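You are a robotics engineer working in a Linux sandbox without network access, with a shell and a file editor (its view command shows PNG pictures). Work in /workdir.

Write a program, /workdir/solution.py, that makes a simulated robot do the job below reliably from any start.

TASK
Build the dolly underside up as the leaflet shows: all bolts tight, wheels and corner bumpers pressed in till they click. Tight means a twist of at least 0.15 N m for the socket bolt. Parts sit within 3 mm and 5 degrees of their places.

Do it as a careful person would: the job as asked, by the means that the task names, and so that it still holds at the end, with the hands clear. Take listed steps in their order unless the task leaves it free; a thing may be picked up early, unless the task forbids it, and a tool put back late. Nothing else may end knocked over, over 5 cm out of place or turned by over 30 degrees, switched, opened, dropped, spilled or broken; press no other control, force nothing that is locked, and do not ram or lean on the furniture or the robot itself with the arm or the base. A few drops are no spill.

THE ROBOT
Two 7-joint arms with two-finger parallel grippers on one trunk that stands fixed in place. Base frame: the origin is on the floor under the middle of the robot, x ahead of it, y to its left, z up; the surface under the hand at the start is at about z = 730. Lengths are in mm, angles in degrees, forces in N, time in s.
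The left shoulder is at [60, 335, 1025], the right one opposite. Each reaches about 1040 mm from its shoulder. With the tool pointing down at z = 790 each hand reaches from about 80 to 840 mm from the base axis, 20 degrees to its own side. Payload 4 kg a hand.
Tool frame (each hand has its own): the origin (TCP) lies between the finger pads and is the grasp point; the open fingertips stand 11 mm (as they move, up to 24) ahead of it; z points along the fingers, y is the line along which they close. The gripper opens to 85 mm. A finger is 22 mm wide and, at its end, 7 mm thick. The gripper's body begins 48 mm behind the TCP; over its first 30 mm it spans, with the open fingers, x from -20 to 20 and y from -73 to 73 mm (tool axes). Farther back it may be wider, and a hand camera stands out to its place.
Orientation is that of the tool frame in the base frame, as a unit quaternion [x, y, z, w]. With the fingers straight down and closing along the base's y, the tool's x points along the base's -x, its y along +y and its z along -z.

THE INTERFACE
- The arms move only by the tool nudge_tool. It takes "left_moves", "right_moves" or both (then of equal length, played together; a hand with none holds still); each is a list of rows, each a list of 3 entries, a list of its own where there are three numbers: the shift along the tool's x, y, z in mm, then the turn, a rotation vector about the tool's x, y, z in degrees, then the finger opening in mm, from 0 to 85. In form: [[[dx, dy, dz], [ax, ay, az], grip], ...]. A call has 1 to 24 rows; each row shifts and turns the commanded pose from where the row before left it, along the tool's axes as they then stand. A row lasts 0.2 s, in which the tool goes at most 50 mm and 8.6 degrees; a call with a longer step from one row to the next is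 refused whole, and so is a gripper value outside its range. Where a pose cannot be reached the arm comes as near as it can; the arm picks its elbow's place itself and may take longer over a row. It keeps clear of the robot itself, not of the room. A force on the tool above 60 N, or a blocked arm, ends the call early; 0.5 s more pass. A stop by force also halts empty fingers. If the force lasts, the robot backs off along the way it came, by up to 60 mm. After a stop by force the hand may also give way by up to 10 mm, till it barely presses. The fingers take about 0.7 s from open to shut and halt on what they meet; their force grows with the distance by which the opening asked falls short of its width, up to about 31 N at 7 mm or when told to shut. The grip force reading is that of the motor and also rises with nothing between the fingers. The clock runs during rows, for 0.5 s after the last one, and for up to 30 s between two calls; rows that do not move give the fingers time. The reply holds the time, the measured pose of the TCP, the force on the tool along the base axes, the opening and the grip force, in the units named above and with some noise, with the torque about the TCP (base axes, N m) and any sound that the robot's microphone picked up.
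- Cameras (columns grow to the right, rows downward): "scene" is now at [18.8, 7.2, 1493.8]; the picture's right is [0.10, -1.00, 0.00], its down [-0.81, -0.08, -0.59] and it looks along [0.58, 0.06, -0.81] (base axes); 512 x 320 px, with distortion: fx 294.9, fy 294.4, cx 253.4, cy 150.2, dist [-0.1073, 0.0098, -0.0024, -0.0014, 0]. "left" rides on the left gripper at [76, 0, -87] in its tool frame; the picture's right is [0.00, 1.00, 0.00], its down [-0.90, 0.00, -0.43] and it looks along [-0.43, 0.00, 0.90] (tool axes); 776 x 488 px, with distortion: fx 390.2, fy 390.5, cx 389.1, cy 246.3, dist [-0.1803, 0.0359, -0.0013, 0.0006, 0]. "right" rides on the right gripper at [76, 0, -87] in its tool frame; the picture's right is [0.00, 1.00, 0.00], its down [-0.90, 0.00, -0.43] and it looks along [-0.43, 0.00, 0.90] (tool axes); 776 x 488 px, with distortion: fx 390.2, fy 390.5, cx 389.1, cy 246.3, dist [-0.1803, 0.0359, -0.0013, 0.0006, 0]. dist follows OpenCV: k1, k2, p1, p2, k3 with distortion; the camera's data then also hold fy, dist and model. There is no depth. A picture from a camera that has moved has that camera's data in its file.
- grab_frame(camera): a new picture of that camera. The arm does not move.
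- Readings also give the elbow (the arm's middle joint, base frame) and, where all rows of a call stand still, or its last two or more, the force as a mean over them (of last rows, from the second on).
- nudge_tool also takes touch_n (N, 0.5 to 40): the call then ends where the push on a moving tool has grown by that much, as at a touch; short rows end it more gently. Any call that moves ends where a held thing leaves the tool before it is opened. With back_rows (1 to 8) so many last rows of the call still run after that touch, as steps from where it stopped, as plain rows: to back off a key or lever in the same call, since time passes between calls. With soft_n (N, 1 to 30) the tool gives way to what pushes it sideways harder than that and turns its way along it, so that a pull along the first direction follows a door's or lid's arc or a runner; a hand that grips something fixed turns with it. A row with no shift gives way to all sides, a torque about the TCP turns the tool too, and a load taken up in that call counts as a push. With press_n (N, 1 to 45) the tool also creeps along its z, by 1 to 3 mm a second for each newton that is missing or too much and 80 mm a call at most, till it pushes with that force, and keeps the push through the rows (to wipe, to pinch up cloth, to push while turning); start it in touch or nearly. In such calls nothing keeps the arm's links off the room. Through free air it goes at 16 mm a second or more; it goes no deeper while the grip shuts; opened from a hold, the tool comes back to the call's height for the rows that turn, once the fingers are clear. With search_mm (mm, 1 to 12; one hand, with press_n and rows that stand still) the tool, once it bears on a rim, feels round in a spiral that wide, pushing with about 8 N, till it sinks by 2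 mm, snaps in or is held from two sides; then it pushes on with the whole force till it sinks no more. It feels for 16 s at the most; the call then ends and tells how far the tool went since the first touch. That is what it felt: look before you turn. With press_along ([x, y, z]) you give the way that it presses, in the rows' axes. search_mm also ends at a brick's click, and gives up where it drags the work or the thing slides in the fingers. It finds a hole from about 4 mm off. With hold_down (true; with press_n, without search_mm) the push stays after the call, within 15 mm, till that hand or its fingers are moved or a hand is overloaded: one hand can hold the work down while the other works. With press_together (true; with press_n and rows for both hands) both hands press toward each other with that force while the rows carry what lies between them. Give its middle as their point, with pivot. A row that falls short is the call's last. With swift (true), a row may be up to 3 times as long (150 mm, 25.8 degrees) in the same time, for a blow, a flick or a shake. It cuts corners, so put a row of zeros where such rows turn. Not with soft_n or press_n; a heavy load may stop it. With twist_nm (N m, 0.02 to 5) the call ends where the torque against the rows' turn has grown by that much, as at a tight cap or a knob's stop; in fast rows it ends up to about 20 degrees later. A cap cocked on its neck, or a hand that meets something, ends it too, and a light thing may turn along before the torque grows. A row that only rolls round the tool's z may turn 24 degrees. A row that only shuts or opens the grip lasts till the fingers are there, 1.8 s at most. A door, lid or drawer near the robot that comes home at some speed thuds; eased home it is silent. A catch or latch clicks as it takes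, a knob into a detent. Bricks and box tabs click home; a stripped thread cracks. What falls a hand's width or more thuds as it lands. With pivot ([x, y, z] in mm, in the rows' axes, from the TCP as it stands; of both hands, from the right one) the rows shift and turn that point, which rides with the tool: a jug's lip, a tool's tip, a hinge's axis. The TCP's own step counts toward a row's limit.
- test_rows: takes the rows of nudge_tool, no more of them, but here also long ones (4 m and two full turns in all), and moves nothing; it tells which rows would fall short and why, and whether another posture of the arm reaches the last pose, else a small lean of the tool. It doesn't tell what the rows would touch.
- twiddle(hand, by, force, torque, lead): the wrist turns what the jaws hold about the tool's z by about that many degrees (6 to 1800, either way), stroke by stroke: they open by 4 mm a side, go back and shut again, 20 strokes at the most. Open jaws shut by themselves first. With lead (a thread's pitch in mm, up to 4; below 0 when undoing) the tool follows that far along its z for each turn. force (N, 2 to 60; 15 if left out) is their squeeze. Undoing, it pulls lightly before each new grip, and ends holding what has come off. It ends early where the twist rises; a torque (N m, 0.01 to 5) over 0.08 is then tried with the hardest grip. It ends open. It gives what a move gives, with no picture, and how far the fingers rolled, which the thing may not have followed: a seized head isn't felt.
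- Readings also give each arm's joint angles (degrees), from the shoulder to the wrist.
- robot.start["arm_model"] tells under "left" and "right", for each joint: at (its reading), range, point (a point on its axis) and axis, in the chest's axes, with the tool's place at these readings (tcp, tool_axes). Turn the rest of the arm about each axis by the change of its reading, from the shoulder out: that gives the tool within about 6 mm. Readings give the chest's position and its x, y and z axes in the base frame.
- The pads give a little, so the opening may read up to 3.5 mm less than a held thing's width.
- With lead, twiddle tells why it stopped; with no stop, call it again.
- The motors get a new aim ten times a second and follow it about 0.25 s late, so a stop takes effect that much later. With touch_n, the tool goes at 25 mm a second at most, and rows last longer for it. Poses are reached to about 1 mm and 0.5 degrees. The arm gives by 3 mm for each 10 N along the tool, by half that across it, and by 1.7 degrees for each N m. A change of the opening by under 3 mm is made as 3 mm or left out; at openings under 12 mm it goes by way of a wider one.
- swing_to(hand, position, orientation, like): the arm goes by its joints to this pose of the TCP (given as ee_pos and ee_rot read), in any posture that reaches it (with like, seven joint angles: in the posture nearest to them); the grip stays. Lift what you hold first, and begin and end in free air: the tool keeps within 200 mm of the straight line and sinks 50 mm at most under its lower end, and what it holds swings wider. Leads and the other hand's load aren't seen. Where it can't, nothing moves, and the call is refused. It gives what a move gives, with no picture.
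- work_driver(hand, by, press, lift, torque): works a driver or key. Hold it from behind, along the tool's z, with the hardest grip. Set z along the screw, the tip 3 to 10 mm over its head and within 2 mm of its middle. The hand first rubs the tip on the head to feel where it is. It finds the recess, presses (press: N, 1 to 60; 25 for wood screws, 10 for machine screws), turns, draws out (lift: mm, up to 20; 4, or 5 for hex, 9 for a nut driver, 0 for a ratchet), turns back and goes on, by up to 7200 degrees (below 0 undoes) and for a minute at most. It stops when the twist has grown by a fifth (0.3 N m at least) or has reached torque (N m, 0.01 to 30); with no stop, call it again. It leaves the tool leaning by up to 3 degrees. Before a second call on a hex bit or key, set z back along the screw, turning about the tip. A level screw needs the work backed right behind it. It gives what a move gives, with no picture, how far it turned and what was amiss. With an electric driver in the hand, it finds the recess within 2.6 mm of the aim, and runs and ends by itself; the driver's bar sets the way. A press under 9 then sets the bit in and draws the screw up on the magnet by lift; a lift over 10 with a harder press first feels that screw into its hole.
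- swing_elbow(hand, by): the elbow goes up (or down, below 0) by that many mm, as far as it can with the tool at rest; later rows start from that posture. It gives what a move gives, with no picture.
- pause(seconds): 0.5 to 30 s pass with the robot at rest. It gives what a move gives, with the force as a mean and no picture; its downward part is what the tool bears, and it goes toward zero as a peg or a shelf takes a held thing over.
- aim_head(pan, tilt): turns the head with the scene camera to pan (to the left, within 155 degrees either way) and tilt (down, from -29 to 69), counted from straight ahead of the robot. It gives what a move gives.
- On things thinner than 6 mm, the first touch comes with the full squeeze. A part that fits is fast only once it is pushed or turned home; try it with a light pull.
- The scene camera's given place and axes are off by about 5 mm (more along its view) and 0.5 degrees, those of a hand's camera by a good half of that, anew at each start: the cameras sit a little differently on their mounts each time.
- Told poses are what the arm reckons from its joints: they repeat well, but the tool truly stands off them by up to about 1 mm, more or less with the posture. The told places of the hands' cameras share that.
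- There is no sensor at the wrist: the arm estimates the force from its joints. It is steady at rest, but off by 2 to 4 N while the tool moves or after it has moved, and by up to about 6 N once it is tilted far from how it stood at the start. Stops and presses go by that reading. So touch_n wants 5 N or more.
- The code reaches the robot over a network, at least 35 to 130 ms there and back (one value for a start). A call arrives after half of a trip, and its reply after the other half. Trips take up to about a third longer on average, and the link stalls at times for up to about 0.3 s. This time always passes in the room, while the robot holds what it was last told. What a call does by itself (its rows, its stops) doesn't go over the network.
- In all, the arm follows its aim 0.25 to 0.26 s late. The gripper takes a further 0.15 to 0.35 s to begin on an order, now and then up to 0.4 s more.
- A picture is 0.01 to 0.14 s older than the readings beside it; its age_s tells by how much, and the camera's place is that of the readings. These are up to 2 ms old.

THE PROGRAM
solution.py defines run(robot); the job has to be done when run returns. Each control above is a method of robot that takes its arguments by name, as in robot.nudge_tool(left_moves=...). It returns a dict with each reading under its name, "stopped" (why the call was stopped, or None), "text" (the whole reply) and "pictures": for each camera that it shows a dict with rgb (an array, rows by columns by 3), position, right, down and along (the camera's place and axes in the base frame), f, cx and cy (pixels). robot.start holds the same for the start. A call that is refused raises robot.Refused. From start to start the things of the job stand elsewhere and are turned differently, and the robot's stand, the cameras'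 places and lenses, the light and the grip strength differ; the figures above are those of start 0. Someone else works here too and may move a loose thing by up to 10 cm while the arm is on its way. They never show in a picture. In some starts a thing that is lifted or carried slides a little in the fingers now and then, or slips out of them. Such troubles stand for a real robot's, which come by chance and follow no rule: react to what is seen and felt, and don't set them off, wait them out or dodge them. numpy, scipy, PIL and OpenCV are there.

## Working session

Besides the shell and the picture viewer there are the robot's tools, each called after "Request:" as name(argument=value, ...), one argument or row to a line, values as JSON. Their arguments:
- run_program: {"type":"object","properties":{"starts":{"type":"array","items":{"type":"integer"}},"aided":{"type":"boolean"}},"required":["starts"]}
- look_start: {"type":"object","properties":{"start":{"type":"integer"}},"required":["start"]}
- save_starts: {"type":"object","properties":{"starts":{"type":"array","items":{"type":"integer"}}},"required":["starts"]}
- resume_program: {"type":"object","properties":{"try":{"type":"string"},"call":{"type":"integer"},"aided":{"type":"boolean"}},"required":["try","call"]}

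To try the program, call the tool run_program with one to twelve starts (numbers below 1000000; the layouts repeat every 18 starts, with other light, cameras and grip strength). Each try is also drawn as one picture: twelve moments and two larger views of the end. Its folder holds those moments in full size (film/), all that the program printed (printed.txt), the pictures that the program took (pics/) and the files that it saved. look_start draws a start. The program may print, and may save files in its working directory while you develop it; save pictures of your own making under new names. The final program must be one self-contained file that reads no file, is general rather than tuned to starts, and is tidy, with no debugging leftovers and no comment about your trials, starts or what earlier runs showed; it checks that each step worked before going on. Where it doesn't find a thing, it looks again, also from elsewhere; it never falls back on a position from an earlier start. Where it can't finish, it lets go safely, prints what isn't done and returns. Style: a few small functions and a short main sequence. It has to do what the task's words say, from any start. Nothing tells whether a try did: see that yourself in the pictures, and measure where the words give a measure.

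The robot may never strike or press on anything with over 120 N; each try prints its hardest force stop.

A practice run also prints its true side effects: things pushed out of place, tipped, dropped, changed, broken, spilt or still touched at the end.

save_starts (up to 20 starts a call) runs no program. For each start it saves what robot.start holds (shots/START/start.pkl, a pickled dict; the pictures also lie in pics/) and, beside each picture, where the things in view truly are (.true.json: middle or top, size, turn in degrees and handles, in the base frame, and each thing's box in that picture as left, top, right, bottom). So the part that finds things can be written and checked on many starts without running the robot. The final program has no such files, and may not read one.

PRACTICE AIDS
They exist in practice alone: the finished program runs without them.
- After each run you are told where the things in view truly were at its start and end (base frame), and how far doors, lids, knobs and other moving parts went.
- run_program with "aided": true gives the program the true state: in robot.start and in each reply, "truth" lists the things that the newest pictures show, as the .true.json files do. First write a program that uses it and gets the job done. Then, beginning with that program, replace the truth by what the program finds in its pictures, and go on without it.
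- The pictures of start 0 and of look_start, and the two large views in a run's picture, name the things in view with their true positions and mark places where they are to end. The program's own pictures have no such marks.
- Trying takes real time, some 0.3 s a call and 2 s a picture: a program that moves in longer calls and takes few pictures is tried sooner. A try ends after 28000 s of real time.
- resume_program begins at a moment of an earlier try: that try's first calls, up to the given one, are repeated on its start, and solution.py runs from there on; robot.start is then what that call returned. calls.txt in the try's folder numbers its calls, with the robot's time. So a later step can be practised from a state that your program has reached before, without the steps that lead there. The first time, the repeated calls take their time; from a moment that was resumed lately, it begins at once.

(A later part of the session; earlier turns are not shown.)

```bash
cd /workdir; cat src/a_geom.py src/b_parts.py src/c_view.py
```

```text
"""Builds the dolly as its leaflet shows: forks, bolts, wheels, then corner bumpers.

Lengths are in mm and angles in degrees. A pose is a 4x4 matrix, in the base frame unless told otherwise.
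"""
import itertools
from collections import namedtuple

import cv2
import numpy as np
from scipy.spatial import ConvexHull
from scipy.spatial.transform import Rotation

X, Y, Z = np.eye(3)
WIDE = 20.0


class Trouble(Exception):
    """A step has not worked; the caller may look again and retry."""


# ---------------------------------------------------------------- geometry

def unit(v):
    return v / np.maximum(np.linalg.norm(v, axis=-1, keepdims=True), 1e-9)


def length(v):
    return np.linalg.norm(v, axis=-1)


def angle(a, b):
    return np.degrees(np.arccos(np.clip(unit(a) @ unit(b), -1, 1)))


def shift(*by):
    pose = np.eye(4)
    pose[:3, 3] = np.ravel(by)
    return pose


def turn(vector):
    pose = np.eye(4)
    pose[:3, :3] = cv2.Rodrigues(np.radians(np.array(vector, float)))[0]
    return pose


def raised(pose, height):
    return shift(height * Z) @ pose


def turn_of(pose):
    return Rotation.from_matrix(pose[..., :3, :3]).as_rotvec(degrees=True)


def frame(origin, z, y=None):
    """The pose at origin with the given z axis and a y axis as near to y as can be."""
    z = unit(np.array(z, float))
    x = unit(np.cross(np.eye(3)[np.argmin(abs(z))] if y is None else y, z))
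    pose = shift(origin)
    pose[:3, :3] = np.c_[x, np.cross(z, x), z]
    return pose


def inverse(pose):
    return np.linalg.inv(pose)


def carry(pose, points):
    return np.asarray(points, float) @ np.swapaxes(pose[..., :3, :3], -1, -2) + (
        pose[:3, 3] if pose.ndim == 2 else pose[..., None, :3, 3])


def nudged(pose, step):
    """The pose shifted by step[:3] and turned about its own origin by step[3:]."""
    out = turn(step[3:]) @ pose
    out[:3, 3] = pose[:3, 3] + step[:3]
    return out


def step_between(a, b):
    return np.r_[b[:3, 3] - a[:3, 3], turn_of(b @ inverse(a))]


def ring(radius, z, centre=(0, 0), corners=32):
    a = np.arange(corners) * 2 * np.pi / corners
    return np.c_[centre[0] + radius * np.cos(a), centre[1] + radius * np.sin(a), np.full(corners, z)]


def box(x, y, z):
    return np.array(list(itertools.product(x, y, z)), float)


def lathe(*profile, centre=(0, 0)):
    return np.vstack([ring(radius, z, centre) for radius, z in profile])


def slab(half_x, half_y, radius, z):
    corners = box((radius - half_x, half_x - radius), (radius - half_y, half_y - radius), z)
    return (corners[:, None] + ring(radius, 0, corners=12)).reshape(-1, 3)


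def rim(points, facing):
    """Edge rows (start, end, two face normals) for the rim of a recess; points run anticlockwise."""
    ends = np.roll(points, -1, 0)
    up = np.tile(facing, (len(points), 1))
    return np.stack([points, ends, up, unit(np.cross(Z, ends - points))], 1)


class Shape:
    """A rigid body made of convex pieces, with the edges that a camera can see of it."""

    def __init__(self, *pieces, rims=()):
        self.corners = np.vstack(pieces)
        self.pieces, self.planes, edges = pieces, [], list(rims)
        bevels = unit(np.delete(box(*[(-1, 0, 1)] * 3), 13, 0))
        for points in pieces:
            hull = ConvexHull(points)
            planes = np.vstack([hull.equations, np.c_[bevels, -(points @ bevels.T).max(0)]])
            self.planes.append(np.unique(planes.round(4), axis=0))
            normals = hull.equations[:, :3]
            edges.append([[*points[np.delete(hull.simplices[i], k)], normals[i], normals[j]]
                          for i, row in enumerate(hull.neighbors) for k, j in enumerate(row)
                          if i < j and normals[i] @ normals[j] < 0.9999])
        self.edges = np.concatenate(edges)
        dots = np.linspace(self.edges[:, 0], self.edges[:, 1], 7).reshape(-1, 3)
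        self.balls = np.pad(dots[np.unique(dots // 6, axis=0, return_index=True)[1]], ((0, 0), (0, 1)))
        self.middle = (self.corners.min(0) + self.corners.max(0)) / 2
        self.radius = length(self.corners - self.middle).max()

    def gaps(self, centres, radii):
        """How far balls stay clear of the body, up to WIDE; below zero where they cut into it."""
        gaps = np.full(len(centres), WIDE)
        for points, planes in zip(self.pieces, self.planes):
            near = np.maximum(points.min(0) - centres, centres - points.max(0)).max(1) - radii < gaps
            gaps[near] = np.minimum(gaps[near], (centres[near] @ planes[:, :3].T + planes[:, 3]).max(1) - radii[near])
        return gaps

    def hides(self, points, eye, grown=-0.15):
        """Which points the body, grown by so much, hides from an eye."""
        hidden = np.zeros(len(points), bool)
        for planes in self.planes:
            near = points @ planes[:, :3].T + planes[:, 3] - grown
            rate = planes[:, :3] @ eye + planes[:, 3] - grown - near
            cut = -near / np.where(abs(rate) < 1e-9, 1e-9, rate)
            enter = np.where(rate < 0, cut, 0).max(1).clip(0)
            hidden |= enter < np.where(rate >= 0, cut, 1).min(1)
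        return hidden

    def outline(self, eye, spacing, creases=True):
        """Points and tangents along the edges seen from an eye in the body's own frame."""
        start, end, first, second = np.moveaxis(self.edges, 1, 0)
        front = [np.sum(normal * (eye - start), 1) > 0 for normal in (first, second)]
        sharp = np.sum(first * second, 1) < (0.5 if creases else -2)
        seen = (front[0] != front[1]) | (front[0] & sharp)
        start, along = start[seen], (end - start)[seen]
        total = np.r_[0, np.cumsum(length(along))]
        marks = np.arange(spacing / 2, total[-1], spacing)
        index = np.searchsorted(total, marks) - 1
        tangents = unit(along[index])
        points = start[index] + tangents * (marks - total[index])[:, None]
        free = ~self.hides(points, eye)
        return points[free], tangents[free]


class Thing:
    """A shape at a pose; blur is how far off that may be."""

    def __init__(self, shape, pose, blur=0.8):
        self.shape, self.pose, self.blur = shape, pose, blur

    @property
    def middle(self):
        return carry(self.pose, self.shape.middle)


# ---------------------------------------------------------------- what the kit and the hand look like

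CORNERS = [(1, -1), (1, 1), (-1, -1), (-1, 1)]
POCKET, PIN, POCKET_DEPTH, PIN_HEIGHT = np.array([58, 86]), np.array([98, 143]), 5, 15
DECK_THICK, MAT_THICK = 18, 12
PLATE, FORK_HOLE, FORK_EARS, EAR_TOP, AXLE_SEAT = 5, 27, -19, 44, 34
HEAD, SHANK, THREAD, PITCH = 8, 16, 7, 1.25


def fork_shape():
    """Origin under the plate's middle, x toward the bolt hole, z up along the ears."""
    def level(xs, ys, z):
        return box(FORK_EARS + np.array(xs), ys, [z])

    pieces, slot = [slab(40.6, 21.8, 2.7, (0, PLATE))], 30
    for ys in ((11.7, 15.4), (-11.7, -15.4)):
        pieces.append(np.vstack([level((-18.8, 18.8), ys, PLATE), level((-13.8, 13.8), ys, slot)]))
        for s in (1, -1):
            pieces.append(np.vstack([level((4.5 * s, 13.8 * s), ys, slot), level([4.5 * s], ys, EAR_TOP - 3),
                                     level((6 * s, 11 * s), ys, EAR_TOP)]))
    shape = Shape(*pieces, rims=[rim(ring(4.6, PLATE, (FORK_HOLE, 0)), Z)])
    shape.edges = shape.edges[(shape.edges[:, :2, 2] != slot).any(1)]
    return shape


def deck_shape():
    """Origin in the middle of the upper face, y along its length."""
    rims, pins = [], []
    for corner in CORNERS:
        x, y = POCKET * corner
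        rims.append(rim(np.array([[x + 22.8 * a, y + 41.8 * b, 0] for a, b in ((1, 1), (-1, 1), (-1, -1), (1, -1))]), Z))
        hole = rim(ring(4, -POCKET_DEPTH, (x, y - FORK_HOLE * corner[1])), Z)
        hole[:, 3] = -Z
        rims.append(hole)
        pins.append(lathe((5, 0), (5, PIN_HEIGHT - 1), (4, PIN_HEIGHT), centre=PIN * corner))
    return Shape(slab(110, 155, 12, (-DECK_THICK, 0)), *pins, rims=rims)


def round_rims(radius, height):
    return [rim(ring(radius, s * height), s * Z) for s in (1, -1)]


DECK, FORK = deck_shape(), fork_shape()
BOLT = Shape(lathe((6.5, 0), (6.5, HEAD - 0.6), (5.9, HEAD)), lathe((3.9, 0), (3.9, 1 - SHANK), (2.9, -SHANK)))
WHEEL = Shape(lathe((23, -10), (25, -8.2), (25, 8.2), (23, 10)), lathe((3.8, -16.3), (3.8, 16.3)), rims=round_rims(17, 10))
BUMPER = Shape(lathe((16, -8), (18, -6), (18, 6), (16, 8)), rims=round_rims(5, 8))

TABLE_TOP, MAT_TOP = -DECK_THICK - MAT_THICK, -DECK_THICK
TABLE = Shape(box((-240, 500), (-650, 650), (-70, TABLE_TOP)), box((-225, 145), (-450, 450), (TABLE_TOP, MAT_TOP)))
JIG = Shape(box((-122, 122), (-70, 70), (MAT_TOP, -8)), box((-50, 50), (-167, 167), (MAT_TOP, -8)),
            box((-148, 22), (-228.5, -202), (MAT_TOP, -4)), box((79, 111), (-251, -219), (MAT_TOP, 80)),
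            box((80, 110), (-282, -188), (75, 108)),
            *[box((x - 11, x + 11), (y, y + 7), (MAT_TOP, -13)) for x in (-140, -68, 4, 76) for y in (363, 400)])
BARE_MAT = box(np.arange(-215, 136, 10), np.arange(-440, 441, 10), [MAT_TOP])
BARE_MAT = BARE_MAT[(abs(BARE_MAT[:, :2]) > (130, 180)).any(1)]
LEAFLET = Shape(np.vstack([box((150, 400), (-300, 230), [TABLE_TOP]), box((220, 400), (-300, 230), [260])]))


def fingertip(opening):
    """How far the fingertips stand ahead of the TCP."""
    return 57.2 * np.sqrt(1 - ((opening / 2 - 5) / 57.2) ** 2) - 32.9


def chain(start, end, radius, count):
    return np.c_[np.linspace(start, end, count), np.full(count, radius)]


def hand_balls(opening):
    """Balls (x, y, z, radius) that fill the fingers, gripper, cameras and wrist, in the tool frame."""
    y, tip = opening / 2, fingertip(opening)
    knuckle = (54 + opening / 25, -64 - opening / 4)
    side = [chain((x, y + 3.5, tip - 3.5), (x, y + 3.5, tip - 34), 3.5, 7) for x in (-7.5, -2.5, 2.5, 7.5)]
    side += [chain((x, y + 1, tip - 1), (x, y + 6, tip - 1), 1, 2) for x in (-10, 10)]
    side += [chain((x, y + 9, tip - 10), (x, y + 11, tip - 36), 5, 5) for x in (-3, 3)]
    for x in (-7, 7):
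        side += [chain((x, y + 21, tip - 48), (x, *knuckle), 12, 5),
                 chain((1.5 * x, y + 7, tip - 46), (1.5 * x, 15, -72), 9, 5)]
    side += [chain((0, 22, -68), (0, 24, -90), 23, 2), chain((35, 30, -150), (52, 30, -150), 20, 2)]
    side = np.vstack(side)
    return np.vstack([side, side * (1, -1, 1, 1), [(0, 0, -70, 22), (52, 0, -150, 20), (80, 0, -95, 25)],
                      chain((0, 0, -118), (0, 0, -330), 45, 7)])


# ---------------------------------------------------------------- pictures

OPPONENT = np.array([[1 / 3, 1 / 3, 1 / 3], [-0.8, 1.6, -0.8], [0.8, 0, -0.8]], np.float32)
FAINT = 0.04


def sample(image, pixels):
    pixels = pixels.astype(np.float32)
    return cv2.remap(image, pixels[..., 0], pixels[..., 1], cv2.INTER_CUBIC, borderMode=cv2.BORDER_REPLICATE)


class View:
    """A picture with its camera's pose and, from a hand camera, the hand that stands in the way."""

    def __init__(self, picture, arm=None):
        self.rgb, self.mat = picture['rgb'], None
        self.told = self.pose = frame(picture['position'], picture['along'], picture['down'])
        self.matrix = np.array([[picture['f'], 0, picture['cx']], [0, picture['fy'], picture['cy']], [0, 0, 1]])
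        self.dist = np.array(picture['dist'], float)
        colours = self.rgb.astype(np.float32) @ OPPONENT.T
        self.colours = np.dstack([cv2.GaussianBlur(colours[..., 0], (0, 0), 0.6),
                                  cv2.GaussianBlur(colours[..., 1:], (0, 0), 1.0)])
        self.free = np.zeros(self.rgb.shape[:2], np.uint8)
        self.free[3:-3, 3:-3] = 1
        if arm:
            self.pose = self.told @ arm.lens_error
            self.tool = self.told @ inverse(arm.lens)
            self.opening = arm.opening
            for *centre, radius in hand_balls(arm.opening):
                centre = carry(self.tool, centre)
                if (centre - self.eye) @ self.pose[:3, 2] > 50:
                    spot = self.pixels(centre).astype(int).tolist()
                    cv2.circle(self.free, spot, int((radius + 1.2) / self.grain(centre)) + 1, 0, -1)

    @property
    def eye(self):
        return self.pose[:3, 3]

    def grain(self, point):
        """The size of a pixel at that point."""
        return length(point - self.eye) / self.matrix[0, 0]

    def pixels(self, points):
        local = (points - self.eye) @ self.pose[:3, :3]
        x, y = (local[..., i] / np.maximum(local[..., 2], 1) for i in (0, 1))
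        square = np.minimum(x * x + y * y, 3)
        k1, k2, p1, p2, k3 = self.dist
        bend = 1 + square * (k1 + square * (k2 + square * k3))
        bent = np.stack([x * bend + 2 * p1 * x * y + p2 * (square + 2 * x * x),
                         y * bend + 2 * p2 * x * y + p1 * (square + 2 * y * y)], -1)
        return bent * np.diag(self.matrix)[:2] + self.matrix[:2, 2]

    def shows(self, pixels):
        u, v = np.moveaxis(np.clip(pixels, 0, np.array(self.free.shape[::-1]) - 1).astype(int), -1, 0)
        return self.free[v, u] > 0

    def sees(self, points):
        return self.shows(self.pixels(points)) & ((points - self.eye) @ self.pose[:3, 2] > 30)

    def logs(self, pixels):
        return np.log((sample(self.colours, pixels) @ np.linalg.inv(OPPONENT).T).clip(0) + 6)

    def tinted(self, pixels, colour):
        """Which pixels pass a test of lightness, redness and blueness, all reckoned against the mat."""
        logs = self.logs(pixels) - self.mat
        return colour(logs.mean(-1), logs[..., 0] - logs[..., 1], logs[..., 2] - logs[..., 1])

    def edges(self, pixels, normals, reach):
        """For each pixel, the places along its normal where the colour changes, and how surely it does."""
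        offsets = np.arange(-reach - 1, reach + 1.1, 0.5)
        lines = pixels[:, None] + offsets[:, None] * normals[:, None]
        colours = sum(sample(self.colours, lines + side * normals[:, None, ::-1] * (1, -1)) for side in (-1, 0, 1)) / 3
        change = length(colours[:, 2:] - colours[:, :-2])
        before, here, after = change[:, :-2], change[:, 1:-1], change[:, 2:]
        places = offsets[2:-2] + 0.25 * (before - after) / np.minimum(before - 2 * here + after, -1e-6)
        peaks = (here > before) & (here >= after) & self.shows(lines[:, 2:-2])
        return np.where(peaks, places, 0), peaks * here ** 2 / (here ** 2 + (FAINT * (colours[:, 2:-2, 0] + 20)) ** 2)

    def outline(self, shape, pose, others=(), spacing=3):
        """The shape's edge points in sight (in its own frame), with their pixels and normals in the picture."""
        spacing = max(spacing * self.grain(carry(pose, shape.middle)), shape.radius / 80)
        points, tangents = shape.outline(carry(inverse(pose), self.eye), spacing)
        placed = carry(pose, points)
        pixels = self.pixels(placed)
        seen = self.sees(placed)
        for other in others:
            back = inverse(other.pose)
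            seen[seen] = ~other.shape.hides(carry(back, placed[seen]), carry(back, self.eye), other.blur)
        along = unit(self.pixels(carry(pose, points + tangents / 5)) - pixels)
        return points[seen], pixels[seen], along[seen, ::-1] * (1, -1)


def fit(shape, views, model, slack, reach, others=()):
    """Lays the shape's edges on those in the views.

    model(step, view) gives the shape's pose, slack how far each entry of step may be from zero, and reach how
    far off (mm) the edges may lie. Returns the step and the share of the outline that the views bear out.
    """
    step = np.zeros(len(slack))
    for narrowing in (1, 0.6, 0.3, 0.1, 0):
        rates, places, surenesses, widths = [], [], [], []
        for view in views:
            pose = model(step, view)
            points, pixels, normals = view.outline(shape, pose, others)
            if len(points):
                width = min(1.5 + narrowing * reach / view.grain(carry(pose, points).mean(0)), 14)
                found = view.edges(pixels, normals, 14 * narrowing + 2)
                moved = [view.pixels(carry(model(step + tiny, view), points)) for tiny in np.eye(len(step)) / 100]
                rates.append(100 * np.sum((moved - pixels) * normals, -1).T)
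                places.append(found[0]), surenesses.append(found[1]), widths.append(np.full(len(points), width))
        if sum(map(len, rates)) < 12:
            return step, 0
        rates, places, surenesses, widths = map(np.concatenate, (rates, places, surenesses, widths))
        change, stiffness = np.zeros(len(step)), np.diag(1 / np.square(slack))
        for share in (0.8, 0.7, 0.6, 0.5, 0.4):
            support = surenesses * np.exp(-0.5 * ((places - (rates @ change)[:, None]) / (share * widths[:, None])) ** 2)
            weighted = rates.T * support.max(1) / (share * widths) ** 2 / 4
            nearest = places[np.arange(len(places)), support.argmax(1)]
            change = np.linalg.solve(weighted @ rates + stiffness, weighted @ nearest - stiffness @ step)
        step += change
    return step, support.max(1).mean()


def locate(shape, pose, views, slack, others=(), axes=np.eye(4)):
    """The shape's pose as the views show it, and how well it fits.

    slack tells how far that may be from the given pose: in mm along, and in degrees about, the axes.
    """
    middle = inverse(axes) @ pose @ shift(shape.middle)

    def model(step, _):
        return axes @ nudged(middle, step) @ shift(-shape.middle)

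    step, match = fit(shape, views, model, slack, min(max(slack[:3]) + max(slack[3:]) / 10, 8), others)
    return model(step, None), match
```

```bash
cd /workdir; cat src/d_arm.py src/e_kinds.py src/f_find.py
```

```text
# ---------------------------------------------------------------- arms

DOWN = turn(180 * Y)
SWIVELS = np.array([30, 20, 40, 10, 50])


def spin(axis, angles):
    return Rotation.from_rotvec(np.reshape(angles, (-1, 1)) * axis).as_matrix().reshape(np.shape(angles) + (3, 3))


def wrap(degrees):
    return (degrees + 180) % 360 - 180


def glide(start, end, extra_turn=0):
    """Poses from start to end, close together: the TCP goes straight while the tool leans over and rolls evenly."""
    axis = np.cross(start[:3, 2], end[:3, 2])
    lean = unit(axis) * angle(start[:3, 2], end[:3, 2])
    roll = turn_of(inverse(turn(lean) @ start) @ end)[2] + extra_turn
    way = step_between(start, end)[:3]
    count = 3 * int(0.999 + max(length(way) / 44, length(np.r_[lean, roll]) / 16))
    return [nudged(start, np.r_[way, lean] * share) @ turn(Z * roll * share) for share in np.linspace(0, 1, count + 1)]


class Arm:
    """One arm with its gripper and camera."""

    def __init__(self, robot, side):
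        self.robot, self.side, self.sign = robot, side, 1 if side == 'left' else -1
        model = robot.start['arm_model'][side]
        joints = np.array(model['point'] + [model['tcp']]) + robot.start['chest position']
        self.shoulder, self.links = joints[1], length(np.diff(joints[1::2], axis=0))
        self.limits = np.array(model['range'])
        self.clicks = 0
        self.note(robot.start)
        self.grip = min(self.opening, 85)
        self.lens = inverse(self.pose) @ View(robot.start['pictures'][side]).told
        self.lens_error, self.mat, self.load = np.eye(4), None, None

    def note(self, reply):
        self.pose = shift(reply[self.side + '_ee_pos'])
        self.pose[:3, :3] = Rotation.from_quat(reply[self.side + '_ee_rot']).as_matrix()
        self.opening = reply[self.side + '_grip_width']
        self.joints = np.array(reply[self.side + '_joint angles'])
        self.clicks += any(sound in reply['text'] for sound in ('snap', 'click'))
        return reply

    def look(self):
        view = View(self.robot.grab_frame(camera=self.side)['pictures'][self.side], self)
        self.pose = view.tool
        return view

    def postures(self, poses):
        """The joint angles that reach each pose, one set for every swivel of the elbow."""
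        upper, fore, hand = self.links
        poses = np.asarray(poses)[..., None, :, :]
        wrist = poses[..., :3, 3] - hand * poses[..., :3, 2] - self.shoulder
        span = length(wrist)[..., None].clip(abs(upper - fore) + 1, upper + fore - 0.01)
        ahead = unit(wrist)
        left = unit(np.cross(Z, ahead))
        swivel = np.radians(SWIVELS)[:, None]
        along = (upper ** 2 - fore ** 2 + span ** 2) / (2 * span)
        elbow = along * ahead + np.sqrt(upper ** 2 - along ** 2) * (
            np.cos(swivel) * np.cross(ahead, left) + np.sin(swivel) * self.sign * left)
        link, angles = np.eye(3), []
        for direction in (elbow, ahead * span - elbow, poses[..., :3, 2]):
            local = np.einsum('...ji,...j->...i', link, unit(direction))
            angles += [np.arctan2(local[..., 1], local[..., 0]), np.arccos(local[..., 2].clip(-1, 1))]
            link = link @ spin(Z, angles[-2]) @ spin(Y, angles[-1])
        local = np.einsum('...ji,...j->...i', link, -poses[..., :3, 0])
        joints = np.degrees(np.stack(angles + [np.arctan2(local[..., 1], local[..., 0])], -1))
        return joints * (-self.sign, 1, self.sign, 1, self.sign, 1, self.sign)

    def posture(self, poses):
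        """The easiest joint angles for each pose, and by how many degrees they keep from any end or straight joint."""
        joints = self.postures(poses)
        gaps = np.minimum(joints - self.limits[:, 0], self.limits[:, 1] - joints)
        gaps = np.minimum(gaps.min(-1), np.minimum(joints[..., 3] - 12, joints[..., 5] - 5)) - abs(SWIVELS - 30) / 4
        best = np.minimum(gaps, 25).argmax(-1)[..., None, None]
        return np.take_along_axis(joints, best, -2)[..., 0, :], gaps.max(-1)

    def rows(self, poses, stride=45, turning=8.4):
        rows, start = [], self.pose
        for pose in poses:
            step = inverse(start) @ pose
            count = int(0.999 + max(length(step[:3, 3]) / stride, length(turn_of(step)) / turning))
            part = turn_of(step) / max(count, 1)
            rows += [[(turn(-i * part)[:3, :3] @ step[:3, 3] / count).tolist(), part.tolist(), float(self.grip)]
                     for i in range(count)]
            start = pose
        return rows

    def still(self, count=1):
        return [[[0, 0, 0], [0, 0, 0], float(self.grip)]] * count

    def nudge(self, rows, **options):
        return self.note(self.robot.nudge_tool(**{self.side + '_moves': rows}, **options))

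    def follow(self, *poses, stride=45):
        rows = self.rows(poses, stride) + self.still()
        for first in range(0, len(rows), 24):
            stopped = self.nudge(rows[first:first + 24])['stopped']
            if stopped:
                raise Trouble(stopped)

    def feel(self, goal, force=10):
        """Goes gently toward a goal till something pushes back, and tells how far short it is left."""
        self.nudge(self.rows([goal], 4)[:23] + self.still(), touch_n=force)
        return length(step_between(self.pose, goal)[:3])

    def press(self, force, *way, **options):
        """Presses straight down, sliding along the way if one is given."""
        rows = self.rows(way) + self.still(4)
        self.nudge(self.still(20 - len(rows)) + rows, press_n=force, press_along=(-self.pose[2, :3]).tolist(), **options)

    def can_follow(self, poses):
        rows = self.rows(poses[::-1][::len(poses) // 20 + 1][::-1], 1000, 90) + self.still()
        return 'fall short' not in self.robot.test_rows(**{self.side + '_moves': rows})['text']

    def swing(self, pose):
        try:
            self.note(self.robot.swing_to(hand=self.side, position=pose[:3, 3].tolist(), like=self.posture(pose)[0].tolist(),
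                                          orientation=Rotation.from_matrix(pose[:3, :3]).as_quat().tolist()))
        except self.robot.Refused as refusal:
            raise Trouble(refusal)

        self.grip = opening
        self.nudge(self.still())

    def at(self, pose):
        miss = step_between(self.pose, pose)
        return length(miss[:3]) < 8 and length(miss[3:]) < 3

    def in_reach(self, pose):
        """The pose, drawn toward the shoulder if the elbow would be nearly straight there."""
        wrist = pose[:3, 3] - self.links[2] * pose[:3, 2] - self.shoulder
        excess = length(wrist[:2]) - np.sqrt(max((self.links[:2].sum() - 12) ** 2 - wrist[2] ** 2, 0))
        return shift(-max(excess, 0) * unit(wrist * (1, 1, 0))) @ pose

    def route(self, goal, height, farthest):
        """Three legs at a height: back to x = farthest, across with the roll that the wrist has room for, and out."""
        start, end = (raised(pose, height - pose[2, 3]) for pose in (self.pose, goal))
        first, last = (shift(min(farthest - pose[0, 3], 0) * X) @ pose for pose in (start, end))
        rolls = self.postures(glide(first, last))[:, 0, 6]
        missing = self.posture(goal)[0][6] - self.joints[6] - wrap(np.diff(rolls)).sum()
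        legs = glide(start, first), glide(first, last, 360 * self.sign * round(missing / 360)), glide(last, end)
        return [[self.in_reach(pose) for pose in leg] for leg in legs]


# ---------------------------------------------------------------- the four kinds of part

Hold = namedtuple('Hold', 'pose width flaw')


def headings(*leans):
    """Turns: each lean (a rotation vector) at so many headings."""
    return np.array([turn(Z * 360 * i / count) @ turn(lean) for lean, count in leans for i in range(count)])


def holds(point, width, leans, offsets, depths, turns, flaw=0):
    """Poses of a part in the tool frame, with the tool leaning and a point of the part offset and so deep on the pads."""
    return [Hold(shift(x, 0, fingertip(width) - depth) @ turn((180 + lean) * Y) @ turned @ shift(-np.array(point)),
                 width, flaw + abs(x) / 7 + (max(depths) - depth) / 3)
            for lean in leans for x in offsets for depth in depths for turned in turns]


class Kind:
    """What the program knows of one kind of part.

    colour: its test against the mat; sure: the least sureness that counts as seeing it; rests: ways it may lie,
    the usual ones first; spins: turns that leave it unchanged; holds: ways to grip it; seat: its place on the deck
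    at a corner; entry: how far it goes in; push: the force that it is put in with; play: how far it may stop short
    of its seat when it is let go; stands: ways it may stand at its seat; tilt: how far it may lean there.
    """

    def __init__(self, **facts):
        vars(self).update(facts)


AS_IT_IS, BOTH_ENDS, ACROSS = headings((0 * X, 1)), headings((0 * X, 2)), headings((0 * X, 4))[1::2]
ROUND, BOTH_FACES = headings((0 * X, 24)), headings((0 * X, 24), (180 * X, 24))
DISC_RESTS = [headings((0 * X, 1), (25 * X, 8), (50 * X, 12), (85 * X, 12))]
FORKS = Kind(
    name='fork', shape=FORK, sure=0.52, spins=AS_IT_IS, entry=POCKET_DEPTH, push=10, play=2.5, tilt=2.2,
    stands=[np.eye(4)] + [shift(2.5 * Z) @ turn(lean) for lean in (6.5 * X, -6.5 * X, 3.5 * Y, -3.5 * Y)] + [shift(5 * Z)],
    colour=lambda light, red, blue: (red + blue > 0.075) & (abs(red - blue + 0.03) < 0.1) & (light > -0.8),
    rests=[headings((0 * X, 30)),
           headings((99 * X, 20), (-99 * X, 20), (-104 * Y, 20), (139 * Y, 20), (25 * Y, 20), (-25 * Y, 20))],
    holds=holds((FORK_EARS, 0, 28), 31, range(-70, 71, 10), [0], [13, 10], BOTH_ENDS)
    + holds((FORK_EARS, 0, 33), 27, (-55, -45, -35, 35, 45, 55), [0], [12], ACROSS, 2),
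    seat=lambda corner: shift(*POCKET * corner, -POCKET_DEPTH) @ turn(-90 * corner[1] * Z))
BOLTS = Kind(
    name='bolt', shape=BOLT, sure=0.66, spins=ROUND, entry=SHANK - THREAD, push=8, play=2.5, tilt=8,
    stands=[shift(-depth * Z) for depth in (0, THREAD / 2, THREAD)],
    colour=lambda light, red, blue: (light < -1) & (red < 0.3),
    rests=[headings((79 * X, 20), (45 * X, 10), (120 * X, 12), (180 * X, 1))],
    holds=holds((0, 0, HEAD / 2), 13, range(-65, 66, 10), (-7.5, -6, -3, 0, 3, 6, 7.5), [4.5, 3.2], AS_IT_IS)
    + holds((0, 0, HEAD / 2), 13, np.outer((-1, 1), range(80, 141, 15)).flat, (-6, 0, 6), [4], AS_IT_IS)
    + holds((0, 0, -4), 26, [0], (-9, -5, 0, 5, 9), [4], headings((79 * Y, 18)), 2),
    seat=lambda corner: FORKS.seat(corner) @ shift(FORK_HOLE, 0, PLATE + THREAD))
WHEELS = Kind(
    name='wheel', shape=WHEEL, sure=0.75, spins=BOTH_FACES, entry=EAR_TOP - AXLE_SEAT + 24, push=10, play=8, tilt=8,
    stands=[np.eye(4), shift(4 * Y)],
    colour=lambda light, red, blue: red > 0.55, rests=DISC_RESTS,
    holds=holds((0, 0, 0), 50, range(-90, 91, 15), (-4, 0, 4), [8], AS_IT_IS),
    seat=lambda corner: FORKS.seat(corner) @ shift(FORK_EARS, 0, AXLE_SEAT) @ turn(90 * X))
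BUMPERS = Kind(
    name='bumper', shape=BUMPER, sure=0.7, spins=BOTH_FACES, entry=PIN_HEIGHT, push=16, play=8, tilt=8,
    stands=[np.eye(4), shift(4 * Z)],
    colour=lambda light, red, blue: blue < -0.45, rests=DISC_RESTS,
    holds=holds((0, 0, 0), 34, range(-45, 46, 15), (-6, 0, 6), [5.5, 3], AS_IT_IS),
    seat=lambda corner: shift(*PIN * corner, 8))
KINDS = [FORKS, BOLTS, WHEELS, BUMPERS]


# ---------------------------------------------------------------- finding the parts

def ground_level(points):
    """The height of the deck, mat or table under points given in the deck's frame."""
    on_mat = (abs(points[..., :2] - (-40, 0)) < (185, 450)).all(-1)
    return np.select([(abs(points[..., :2]) < (110, 155)).all(-1), on_mat], [0, MAT_TOP], TABLE_TOP)


def laid(shape, rest, spot):
    """The pose of a shape that lies on a spot, turned by rest."""
    pose = shift(spot) @ rest @ shift(-shape.middle)
    return raised(pose, spot[2] - carry(pose, shape.corners)[:, 2].min())


def settled(shape, pose, deck, views):
    """The pose slid along the line of sight till the shape just rests on the mat or table, if it nearly does."""
    corners = carry(inverse(deck) @ pose, shape.corners)
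    gap = 0.2 + TABLE.gaps(corners, np.zeros(len(corners))).min()
    sight = sum(unit(view.eye - pose[:3, 3]) for view in views)
    return shift(-gap * sight / sight[2]) @ pose if -4 < gap < (0 if shape is WHEEL else 3) else pose


def colour_map(kind, deck, views):
    """Places on the table and, for each, the share of the views that show the kind's colour there."""
    places = box(np.arange(-234, 231, 3), np.arange(-570, 571, 3), [0]).reshape(155, -1, 3)
    places[..., 2] = levels = ground_level(places)
    placed = carry(raised(deck, 7), places)
    hits, looks = np.zeros(levels.shape), np.full(levels.shape, 0.5)
    for view in views:
        pixels = view.pixels(placed)
        seen = cv2.erode(view.sees(placed).astype(np.uint8), np.ones((3, 3))) > 0
        hits += seen & view.tinted(pixels, kind.colour)
        looks += seen
    hits[LEAFLET.gaps(places.reshape(-1, 3), np.zeros(levels.size)).reshape(levels.shape) < 3] = 0
    return carry(deck, places), cv2.GaussianBlur(hits / looks, (0, 0), kind.shape.radius / 9)


def edge_maps(view, spot, reach, tolerance):
    """Round a spot of the picture, how surely an edge of each of six directions lies within the tolerance."""
    half, grown = int(1.3 * reach / view.grain(spot)), 2 * round(tolerance / view.grain(spot) / 2) + 1
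    corner = view.pixels(spot).round() - half
    pixels = corner + np.moveaxis(np.indices((2 * half, 2 * half))[::-1], 0, -1)
    colours = sample(view.colours, pixels)
    down, right = np.gradient(colours, axis=(0, 1)) / (colours[..., :1] + 20)
    changes = np.array([length(np.cos(a) * right + np.sin(a) * down) for a in np.arange(6) * np.pi / 6], np.float32)
    maps = changes ** 2 / (changes ** 2 + FAINT ** 2) * (changes / changes.max(0).clip(1e-6)) ** 8
    maps = np.where(view.shows(pixels), maps, 0.2)
    return corner, np.array([cv2.dilate(m, np.ones((grown, grown))) for m in maps])


def guesses(shape, rests, spot, views, count):
    """The ways of lying near a spot whose outlines agree best with the views."""
    step = 1 + shape.radius / 25
    offsets = box(np.arange(-7, 8) * step, np.arange(-7, 8) * step, (-1, 3.5, 8))
    maps = [edge_maps(view, spot, shape.radius + 12 * step, 1.3 * step) for view in views]
    rated = []
    for rest in rests:
        pose, scores, total = laid(shape, rest, spot), 0, 1
        for view, (corner, image) in zip(views, maps):
            _, pixels, normals = view.outline(shape, pose, spacing=shape.radius / 12 / view.grain(spot))
            moves = view.pixels(spot + offsets) - view.pixels(spot)
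            u, v = np.clip(pixels + moves[:, None] - corner + 0.5, 0, image.shape[1] - 1).astype(int).T
            directions = np.round(np.arctan2(normals[:, 1], normals[:, 0]) * 6 / np.pi).astype(int) % 6
            scores, total = scores + image[directions[:, None], v, u].sum(0), total + len(pixels)
        rated.append((scores.max() / total, shift(offsets[scores.argmax()]) @ pose))
    return [pose for _, pose in sorted(rated, key=lambda entry: -entry[0])[:count]]


def colour_match(kind, pose, views, others):
    """The share of the outline that is in sight and has the kind's colour on just one side."""
    borders, total = 0, 5
    for view in views:
        _, pixels, normals = view.outline(kind.shape, pose, others)
        total += len(view.outline(kind.shape, pose)[0])
        if len(pixels):
            sides = view.tinted(np.array([pixels + 2.5 * normals, pixels - 2.5 * normals]), kind.colour)
            borders += np.logical_xor(*sides).sum()
    return borders / total


def nearest_views(views, spot):
    return sorted((view for view in views if view.sees(spot)), key=lambda view: view.grain(spot))[:4]


def recognise(kind, guess, deck, views, others):
    """How sure it is that a part lies about as guessed, and that part."""
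    pose, match = locate(kind.shape, guess, views, (4, 4, 4, 12, 12, 12), others)
    sureness = match + colour_match(kind, pose, views, others) / 2
    return sureness, Thing(kind.shape, settled(kind.shape, pose, deck, views))


def identify(kind, spot, deck, views, others):
    """The part that lies near a spot, with how sure that is."""
    views = nearest_views(views, spot + 8 * Z)
    found = [(0, None)]
    for rests in kind.rests if len(views) > 1 else []:
        found += [recognise(kind, guess, deck, views, others) for guess in guesses(kind.shape, rests, spot, views[:3], 4)]
        if not 0.3 < max(sureness for sureness, _ in found) < kind.sure + 0.1:
            break
    return max(found, key=lambda entry: entry[0])


def search(kind, count, deck, views, others):
    """Up to so many parts of a kind that the views show beside the other things."""
    places, shares = colour_map(kind, deck, views)
    for other in others:
        gaps = other.shape.gaps(carry(inverse(other.pose), places.reshape(-1, 3) + 7 * Z), np.zeros(shares.size))
        shares[gaps.reshape(shares.shape) < (15 if other.shape is WHEEL else 2)] = 0
    found = []
    for _ in range(14):
        if shares.max() < 0.12 or sum(sureness > kind.sure + 0.12 for sureness, _ in found) >= count:
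            break
        spot = places.reshape(-1, 3)[shares.argmax()]
        sureness, part = identify(kind, spot, deck, views, others)
        shares[length(places - spot) < kind.shape.radius * 0.7 + 6] = 0
        if sureness > kind.sure and all(length(other.middle - part.middle) > 8 for other in others if other.shape is kind.shape):
            found = [entry for entry in found if entry[0] > sureness or length(entry[1].middle - part.middle) > kind.shape.radius / 2]
            if all(length(other.middle - part.middle) > kind.shape.radius / 2 for _, other in found):
                found.append((sureness, part))
            shares[length(places - part.middle) < kind.shape.radius + 4] = 0
    return [part for _, part in sorted(found, key=lambda entry: -entry[0])[:count]]
```

```bash
cd /workdir; cat src/g_bench.py src/h_plan.py
```

```text
# ---------------------------------------------------------------- the bench and the way across it

DECK_LEVEL = 760
TRUNK = Thing(Shape(box((-200, 130), (-420, 420), (600, 1150))), np.eye(4))
STATIONS = [(25, 370, 185, 60, -5), (-25, 370, 200, 90, -5), (-80, 420, 170, 110, 25), (-100, 190, 205, 0, 10),
            (-110, 50, 180, 0, -5), (-70, 0, 130, 0, -30), (-40, 70, 140, 75, 25), (-20, 20, 160, 160, 25)]


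def room(poses, balls, things):
    """How far the balls, carried by each pose, stay clear of the things."""
    centres = carry(np.array(poses), balls[:, :3])
    gaps, radii = np.full(centres.shape[:2], WIDE), np.broadcast_to(balls[:, 3], centres.shape[:2])
    for thing in things:
        corners = carry(thing.pose, thing.shape.corners)
        near = (centres[..., 2] - radii < corners[:, 2].max() + WIDE) & (gaps.min(1) > -3)[:, None]
        near[near] = np.maximum(corners.min(0) - centres[near], centres[near] - corners.max(0)).max(1) < radii[near] + WIDE
        gaps[near] = np.minimum(gaps[near], thing.shape.gaps(carry(inverse(thing.pose), centres[near]), radii[near]))
    return gaps.min(1)


def find_deck(view):
    """A first guess of the deck's pose from the head camera: four light pockets in a dark face."""
    def grid(half):
        return np.stack(np.meshgrid(*[np.arange(-half, half + 1, 4)] * 2, [0], indexing='ij'), -1)[:, :, 0]

    ground, best = grid(500) + (600, 0, DECK_LEVEL), (-np.inf,)
    light = np.log(np.maximum(sample(view.colours, view.pixels(ground))[..., 0], 0) + 15)
    for yaw in range(-45, 46, 3):
        spots = abs(carry(turn(-yaw * Z), grid(200)))[..., :2]
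        pockets, face = (abs(spots - POCKET) < (22, 41)).all(-1), (spots < (106, 150)).all(-1)
        pattern = ((pockets - pockets.sum() / face.sum()) * face).astype(np.float32)
        scores = cv2.matchTemplate(light, pattern, cv2.TM_CCORR) / np.square(pattern).sum()
        if scores.max() > best[0]:
            best = scores.max(), shift(ground.reshape(-1, 3)[np.ravel_multi_index(
                np.unravel_index(scores.argmax(), scores.shape), ground.shape[:2])] + (200, 200, 0)) @ turn(yaw * Z)
    if best[0] < 0.4:
        raise Trouble('the deck is not in sight')
    return best[1]


def calibrate(arm, deck, views):
    """Finds the deck and how the arm's camera sits on its mount, from views of the deck."""
    def model(step, view):
        return view.pose @ inverse(view.pose @ nudged(np.eye(4), step[6:])) @ nudged(deck, step[:6])

    for reach in (16, 6, 2):
        step, match = fit(DECK, views, model, [20, 20, 0.02, 0.02, 0.02, 5, 3, 3, 6, 0.4, 0.4, 0.4], reach)
        deck, arm.lens_error = nudged(deck, step[:6]), arm.lens_error @ nudged(np.eye(4), step[6:])
        for view in views:
            view.pose = view.told @ arm.lens_error
    return deck, match


class Bench:
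    """The arms, and what is known to stand on the table."""

    def __init__(self, robot):
        self.robot, self.arms = robot, [Arm(robot, side) for side in ('left', 'right')]
        self.deck, self.loose, self.fitted, self.done = None, [], {}, set()

    def fixtures(self, *shapes):
        return [Thing(shape, self.deck.pose) for shape in shapes]

    def parts(self, *without):
        return [thing for thing in self.loose + list(self.fitted.values()) if thing not in without]

    def obstacles(self, *without):
        return self.fixtures(TABLE, LEAFLET, DECK, JIG) + [TRUNK] + self.parts(*without)

    def screens(self, spot, *without):
        """The things that may hide what lies at a spot."""
        return self.fixtures(JIG) + [thing for thing in self.parts(*without) if length(thing.middle - spot) < 170]

    def seat(self, kind, corner):
        return self.deck.pose @ kind.seat(corner)

    def clicks(self):
        return sum(arm.clicks for arm in self.arms)

    def parking(self, arm):
        return shift(400, 500 * arm.sign, 1030) @ turn(40 * arm.sign * Z) @ DOWN

    def travel(self, arm, goal, *near):
        """Takes the tool to a goal, with the other arm out of the way."""
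        for other in self.arms:
            if other is not arm and not other.at(self.parking(other)):
                self.move(other, self.parking(other))
        self.move(arm, goal, *near)

    def free_route(self, arm, goal, near):
        """The route that keeps best clear of everything while it stays low and direct."""
        balls = hand_balls(max(arm.grip, arm.opening))
        if arm.load:
            dots = arm.load.shape.balls
            balls = np.vstack([balls, np.c_[carry(arm.load.pose, dots[:, :3]), dots[:, 3]]])
        table, leaflet, *things = self.obstacles(*near)
        best = np.inf, None
        for detour, rise, back in sorted((rise / 20 + back / 50, rise, back) for rise in range(0, 200, 15) for back in (0, 130)):
            if detour < best[0]:
                legs = arm.route(goal, max(arm.pose[2, 3], goal[2, 3]) + rise, self.deck.pose[0, 3] + 20 if back else np.inf)
                flaw = detour + sum(max(wanted - room(sum(legs, []), balls, group).min(), 0)
                                    for group, wanted in (([table] + things, 10), ([leaflet], 10), (near, 4)))
                best = min(best, (flaw, legs), key=lambda entry: entry[0])
        return [pose for leg in best[1] for pose in leg[::3]] + [goal]

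    def move(self, arm, goal, *near):
        """Goes by a free route, or high up by the joints where the arm can't follow that."""
        route = self.free_route(arm, goal, near)
        if arm.can_follow(route):
            arm.follow(*route)
        if not arm.at(goal):
            deck = self.deck.pose
            back, _, out = arm.route(goal, max(arm.pose[2, 3], goal[2, 3], deck[2, 3] + 200), deck[0, 3] - 20)
            arm.follow(*back[::3])
            arm.swing(out[0])
            arm.follow(*out[::3], goal)

    def look(self, arm):
        """A picture from the arm's camera, with the colour that the mat has in it."""
        view, spots = arm.look(), carry(self.deck.pose, BARE_MAT)
        spots = spots[view.sees(spots)]
        if len(spots) > 60 or arm.mat is None:
            arm.mat = np.median(view.logs(view.pixels(spots[None]))[0], 0)
        view.mat = arm.mat
        return view

    def tour(self, arm, stations, jitter=0):
        """Pictures from stations over the deck: place (mirrored for the right arm), heading and lean."""
        views, arm.grip = [], 85
        for x, y, z, heading, lean in stations:
            goal = self.deck.pose @ shift(x - jitter, (y + jitter) * arm.sign, z) @ turn(heading * arm.sign * Z) @ DOWN @ turn(lean * Y)
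            goal = arm.in_reach(goal)
            if arm.posture(goal)[1] > 3:
                self.travel(arm, goal)
                views.append(self.look(arm))
        return views

    def set_up(self):
        """Finds the deck, calibrates both hand cameras on it, and finds the parts."""
        for arm in self.arms:
            arm.swing(self.parking(arm))
        self.deck, views = Thing(DECK, find_deck(View(self.robot.grab_frame(camera='scene')['pictures']['scene']))), []
        decks = []
        for arm in self.arms:
            seen = self.tour(arm, STATIONS)
            self.deck.pose, match = calibrate(arm, self.deck.pose, seen[3:])
            for view in seen:
                view.pose = view.told @ arm.lens_error
            if match < 0.35:
                raise Trouble('the deck was not recognised')
            views += seen
            decks.append(self.deck.pose)
        self.deck.pose = nudged(decks[0], step_between(*decks) / 2)
        self.take_stock(views)

    def survey(self, jitter):
        return [view for arm in self.arms for view in self.tour(arm, STATIONS[:7], jitter)]

    def seated(self, kind, corner, views):
        """The part's pose if the views show it in its seat, home or not yet, else None."""
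        seat = self.seat(kind, corner)
        others = self.screens(seat[:3, 3], self.fitted.get((kind, corner))) + [Thing(DECK, self.deck.pose, -1)]
        pose, match = max((locate(kind.shape, seat @ stand, views, (2, 2, 2, 3, 3, 3), others) for stand in kind.stands),
                          key=lambda entry: entry[1])
        miss = step_between(seat, pose)
        if match > 0.35 and length(miss[:2]) < 3.5 and miss[2] < kind.play and angle(seat[:3, 2], pose[:3, 2]) < kind.tilt:
            return pose

    def take_stock(self, views):
        self.loose = []
        for kind in (WHEELS, BUMPERS, FORKS, BOLTS):
            missing = sum((kind, corner) not in self.fitted for corner in CORNERS)
            if missing:
                self.loose += search(kind, missing, self.deck.pose, views, self.fixtures(JIG, DECK) + self.parts())


# ---------------------------------------------------------------- choosing arm and hold

Plan = namedtuple('Plan', 'cost arm part hold grasp target')


def opening_for(width):
    return width + min(4 + width / 4, 14)


def lifted(tools, height):
    """Tool poses raised the way by which open fingers slide off a part."""
    across, out = tools[..., :3, 1], tools.copy()
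    out[..., :3, 3] += height * unit(Z - across * across[..., 2:])
    return out


def spun(kind, pose):
    """All poses in which the part looks as at this one, among them those with a level y axis."""
    if len(kind.spins) > 1 and abs(pose[2, 2]) < 0.98:
        pose = frame(pose[:3, 3], pose[:3, 2], np.cross(Z, pose[:3, 2]))
    return pose @ kind.spins


def awkwardness(arm, tools, width, things):
    """How ill the hand fits at each pose, open and shut to that width; infinite where it can't go."""
    costs = np.full(len(tools), np.inf)
    chosen = np.flatnonzero((tools[:, 2, 2] < -0.3) & (abs(tools[:, 2, 1]) < 0.55))
    if len(chosen):
        leeway = arm.posture([tools[chosen], lifted(tools[chosen], 20)])[1].min(0)
        chosen, leeway = chosen[leeway > 4], leeway[leeway > 4]
        shut = hand_balls(width)
        balls = np.vstack([hand_balls(opening_for(width)), shut[shut[:, 3] < 4]])
        gaps = np.array([room(tools[chosen], balls, group) for group in (things[:1], things[1:])])
        flaws = (4 / gaps.clip(0.1)).sum(0) + 25 / leeway + 2 * tools[chosen, 2, 2] + 2 + 6 * abs(tools[chosen, 2, 1])
        costs[chosen] = np.where(gaps.min(0) > 0.5, flaws, np.inf)
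    return costs


def easiest(arm, holds, poses, things, turning=0.1):
    """For each hold, the least awkward of the part's poses and its cost; turning the tool costs too."""
    tools = poses @ inverse(np.array([hold.pose for hold in holds]))[:, None]
    costs = turning * length((tools - arm.pose)[..., :3, :3].reshape(len(holds), -1, 9))
    widths = np.array([hold.width for hold in holds])
    for width in set(widths):
        costs[widths == width] += awkwardness(arm, tools[widths == width].reshape(-1, 4, 4), width, things).reshape(-1, len(poses))
    return poses[costs.argmin(1)], costs.min(1)


def plan_carry(bench, arms, kind, part, targets, turning=0.1):
    """The best way for one of the arms to bring a part to one of the target poses, or None."""
    things, holds, plans = bench.obstacles(part), kind.holds, []
    for arm in arms:
        starts, costs = easiest(arm, holds, spun(kind, part.pose), things, turning)
        usable = np.flatnonzero(np.isfinite(costs))
        if len(usable):
            ends, end_costs = easiest(arm, [holds[i] for i in usable], targets, things, 0)
            plans += [Plan(costs[i] + cost + holds[i].flaw, arm, part, holds[i], starts[i] @ inverse(holds[i].pose), end)
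                      for i, end, cost in zip(usable, ends, end_costs) if np.isfinite(cost)]
    return cheapest(plans)


def cheapest(plans):
    return min(filter(None, plans), key=lambda plan: plan.cost, default=None)


def resting_places(bench, kind, part):
    """Poses in which the part could lie on the mat, from the roomiest and handiest spots on."""
    spots = carry(bench.deck.pose, BARE_MAT[(abs(BARE_MAT[:, :2] + (40, 0)) < (150, 400)).all(1)])
    clear = room([shift(spot) for spot in spots], np.array([[0, 0, 0, kind.shape.radius + 22]]), bench.obstacles(part)[1:])
    merits = clear - length(spots[:, :2] - (520, 0)) / 15 - 30 * (length(spots - part.middle) < 40)
    places = []
    for _ in range(4):
        spot = spots[merits.argmax()]
        merits[length(spots - spot) < 120] = -np.inf
        places += [laid(kind.shape, heading @ kind.rests[0][0], spot) for heading in ROUND[::3]]
    return places


def plan_relay(bench, kind, part, seats):
    """A way to lay the part down where it can be taken to its seat from, or None."""
    places = resting_places(bench, kind, part)
    if plan_carry(bench, bench.arms, kind, part, np.concatenate([spun(kind, place) for place in places])):
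        for place in places:
            plan = plan_carry(bench, bench.arms, kind, part, spun(kind, place))
            if plan and plan_carry(bench, bench.arms, kind, Thing(kind.shape, place), seats):
                return plan


def overhead(bench, point, opening, things, fuss):
    """The arm and tool pose that best bring the fingertips onto a point; fuss is the cost of each degree of lean."""
    leans, options = np.repeat((0, 2, 3, 4, 5, 6, 8, 12, 16, 22, 30), len(ROUND)), []
    for arm in bench.arms:
        outward = [turn(lean * unit(np.cross(point - arm.shoulder, Z))) @ roll for lean, roll in zip(leans, itertools.cycle(ROUND))]
        tools = shift(point) @ outward @ DOWN @ shift(-fingertip(opening) * Z)
        tools[:, 2, 3] += 11 * np.sin(np.radians(leans))
        costs = awkwardness(arm, tools, opening, things) + fuss * leans + length((tools - arm.pose)[:, :3, :3].reshape(-1, 9)) / 5
        options.append((costs.min() + 0.5 * arm.at(bench.parking(arm)), arm, tools[costs.argmin()]))
    cost, arm, tool = min(options, key=lambda option: option[0])
    if not np.isfinite(cost):
        raise Trouble('no hand can get over that place')
    return arm, tool
```

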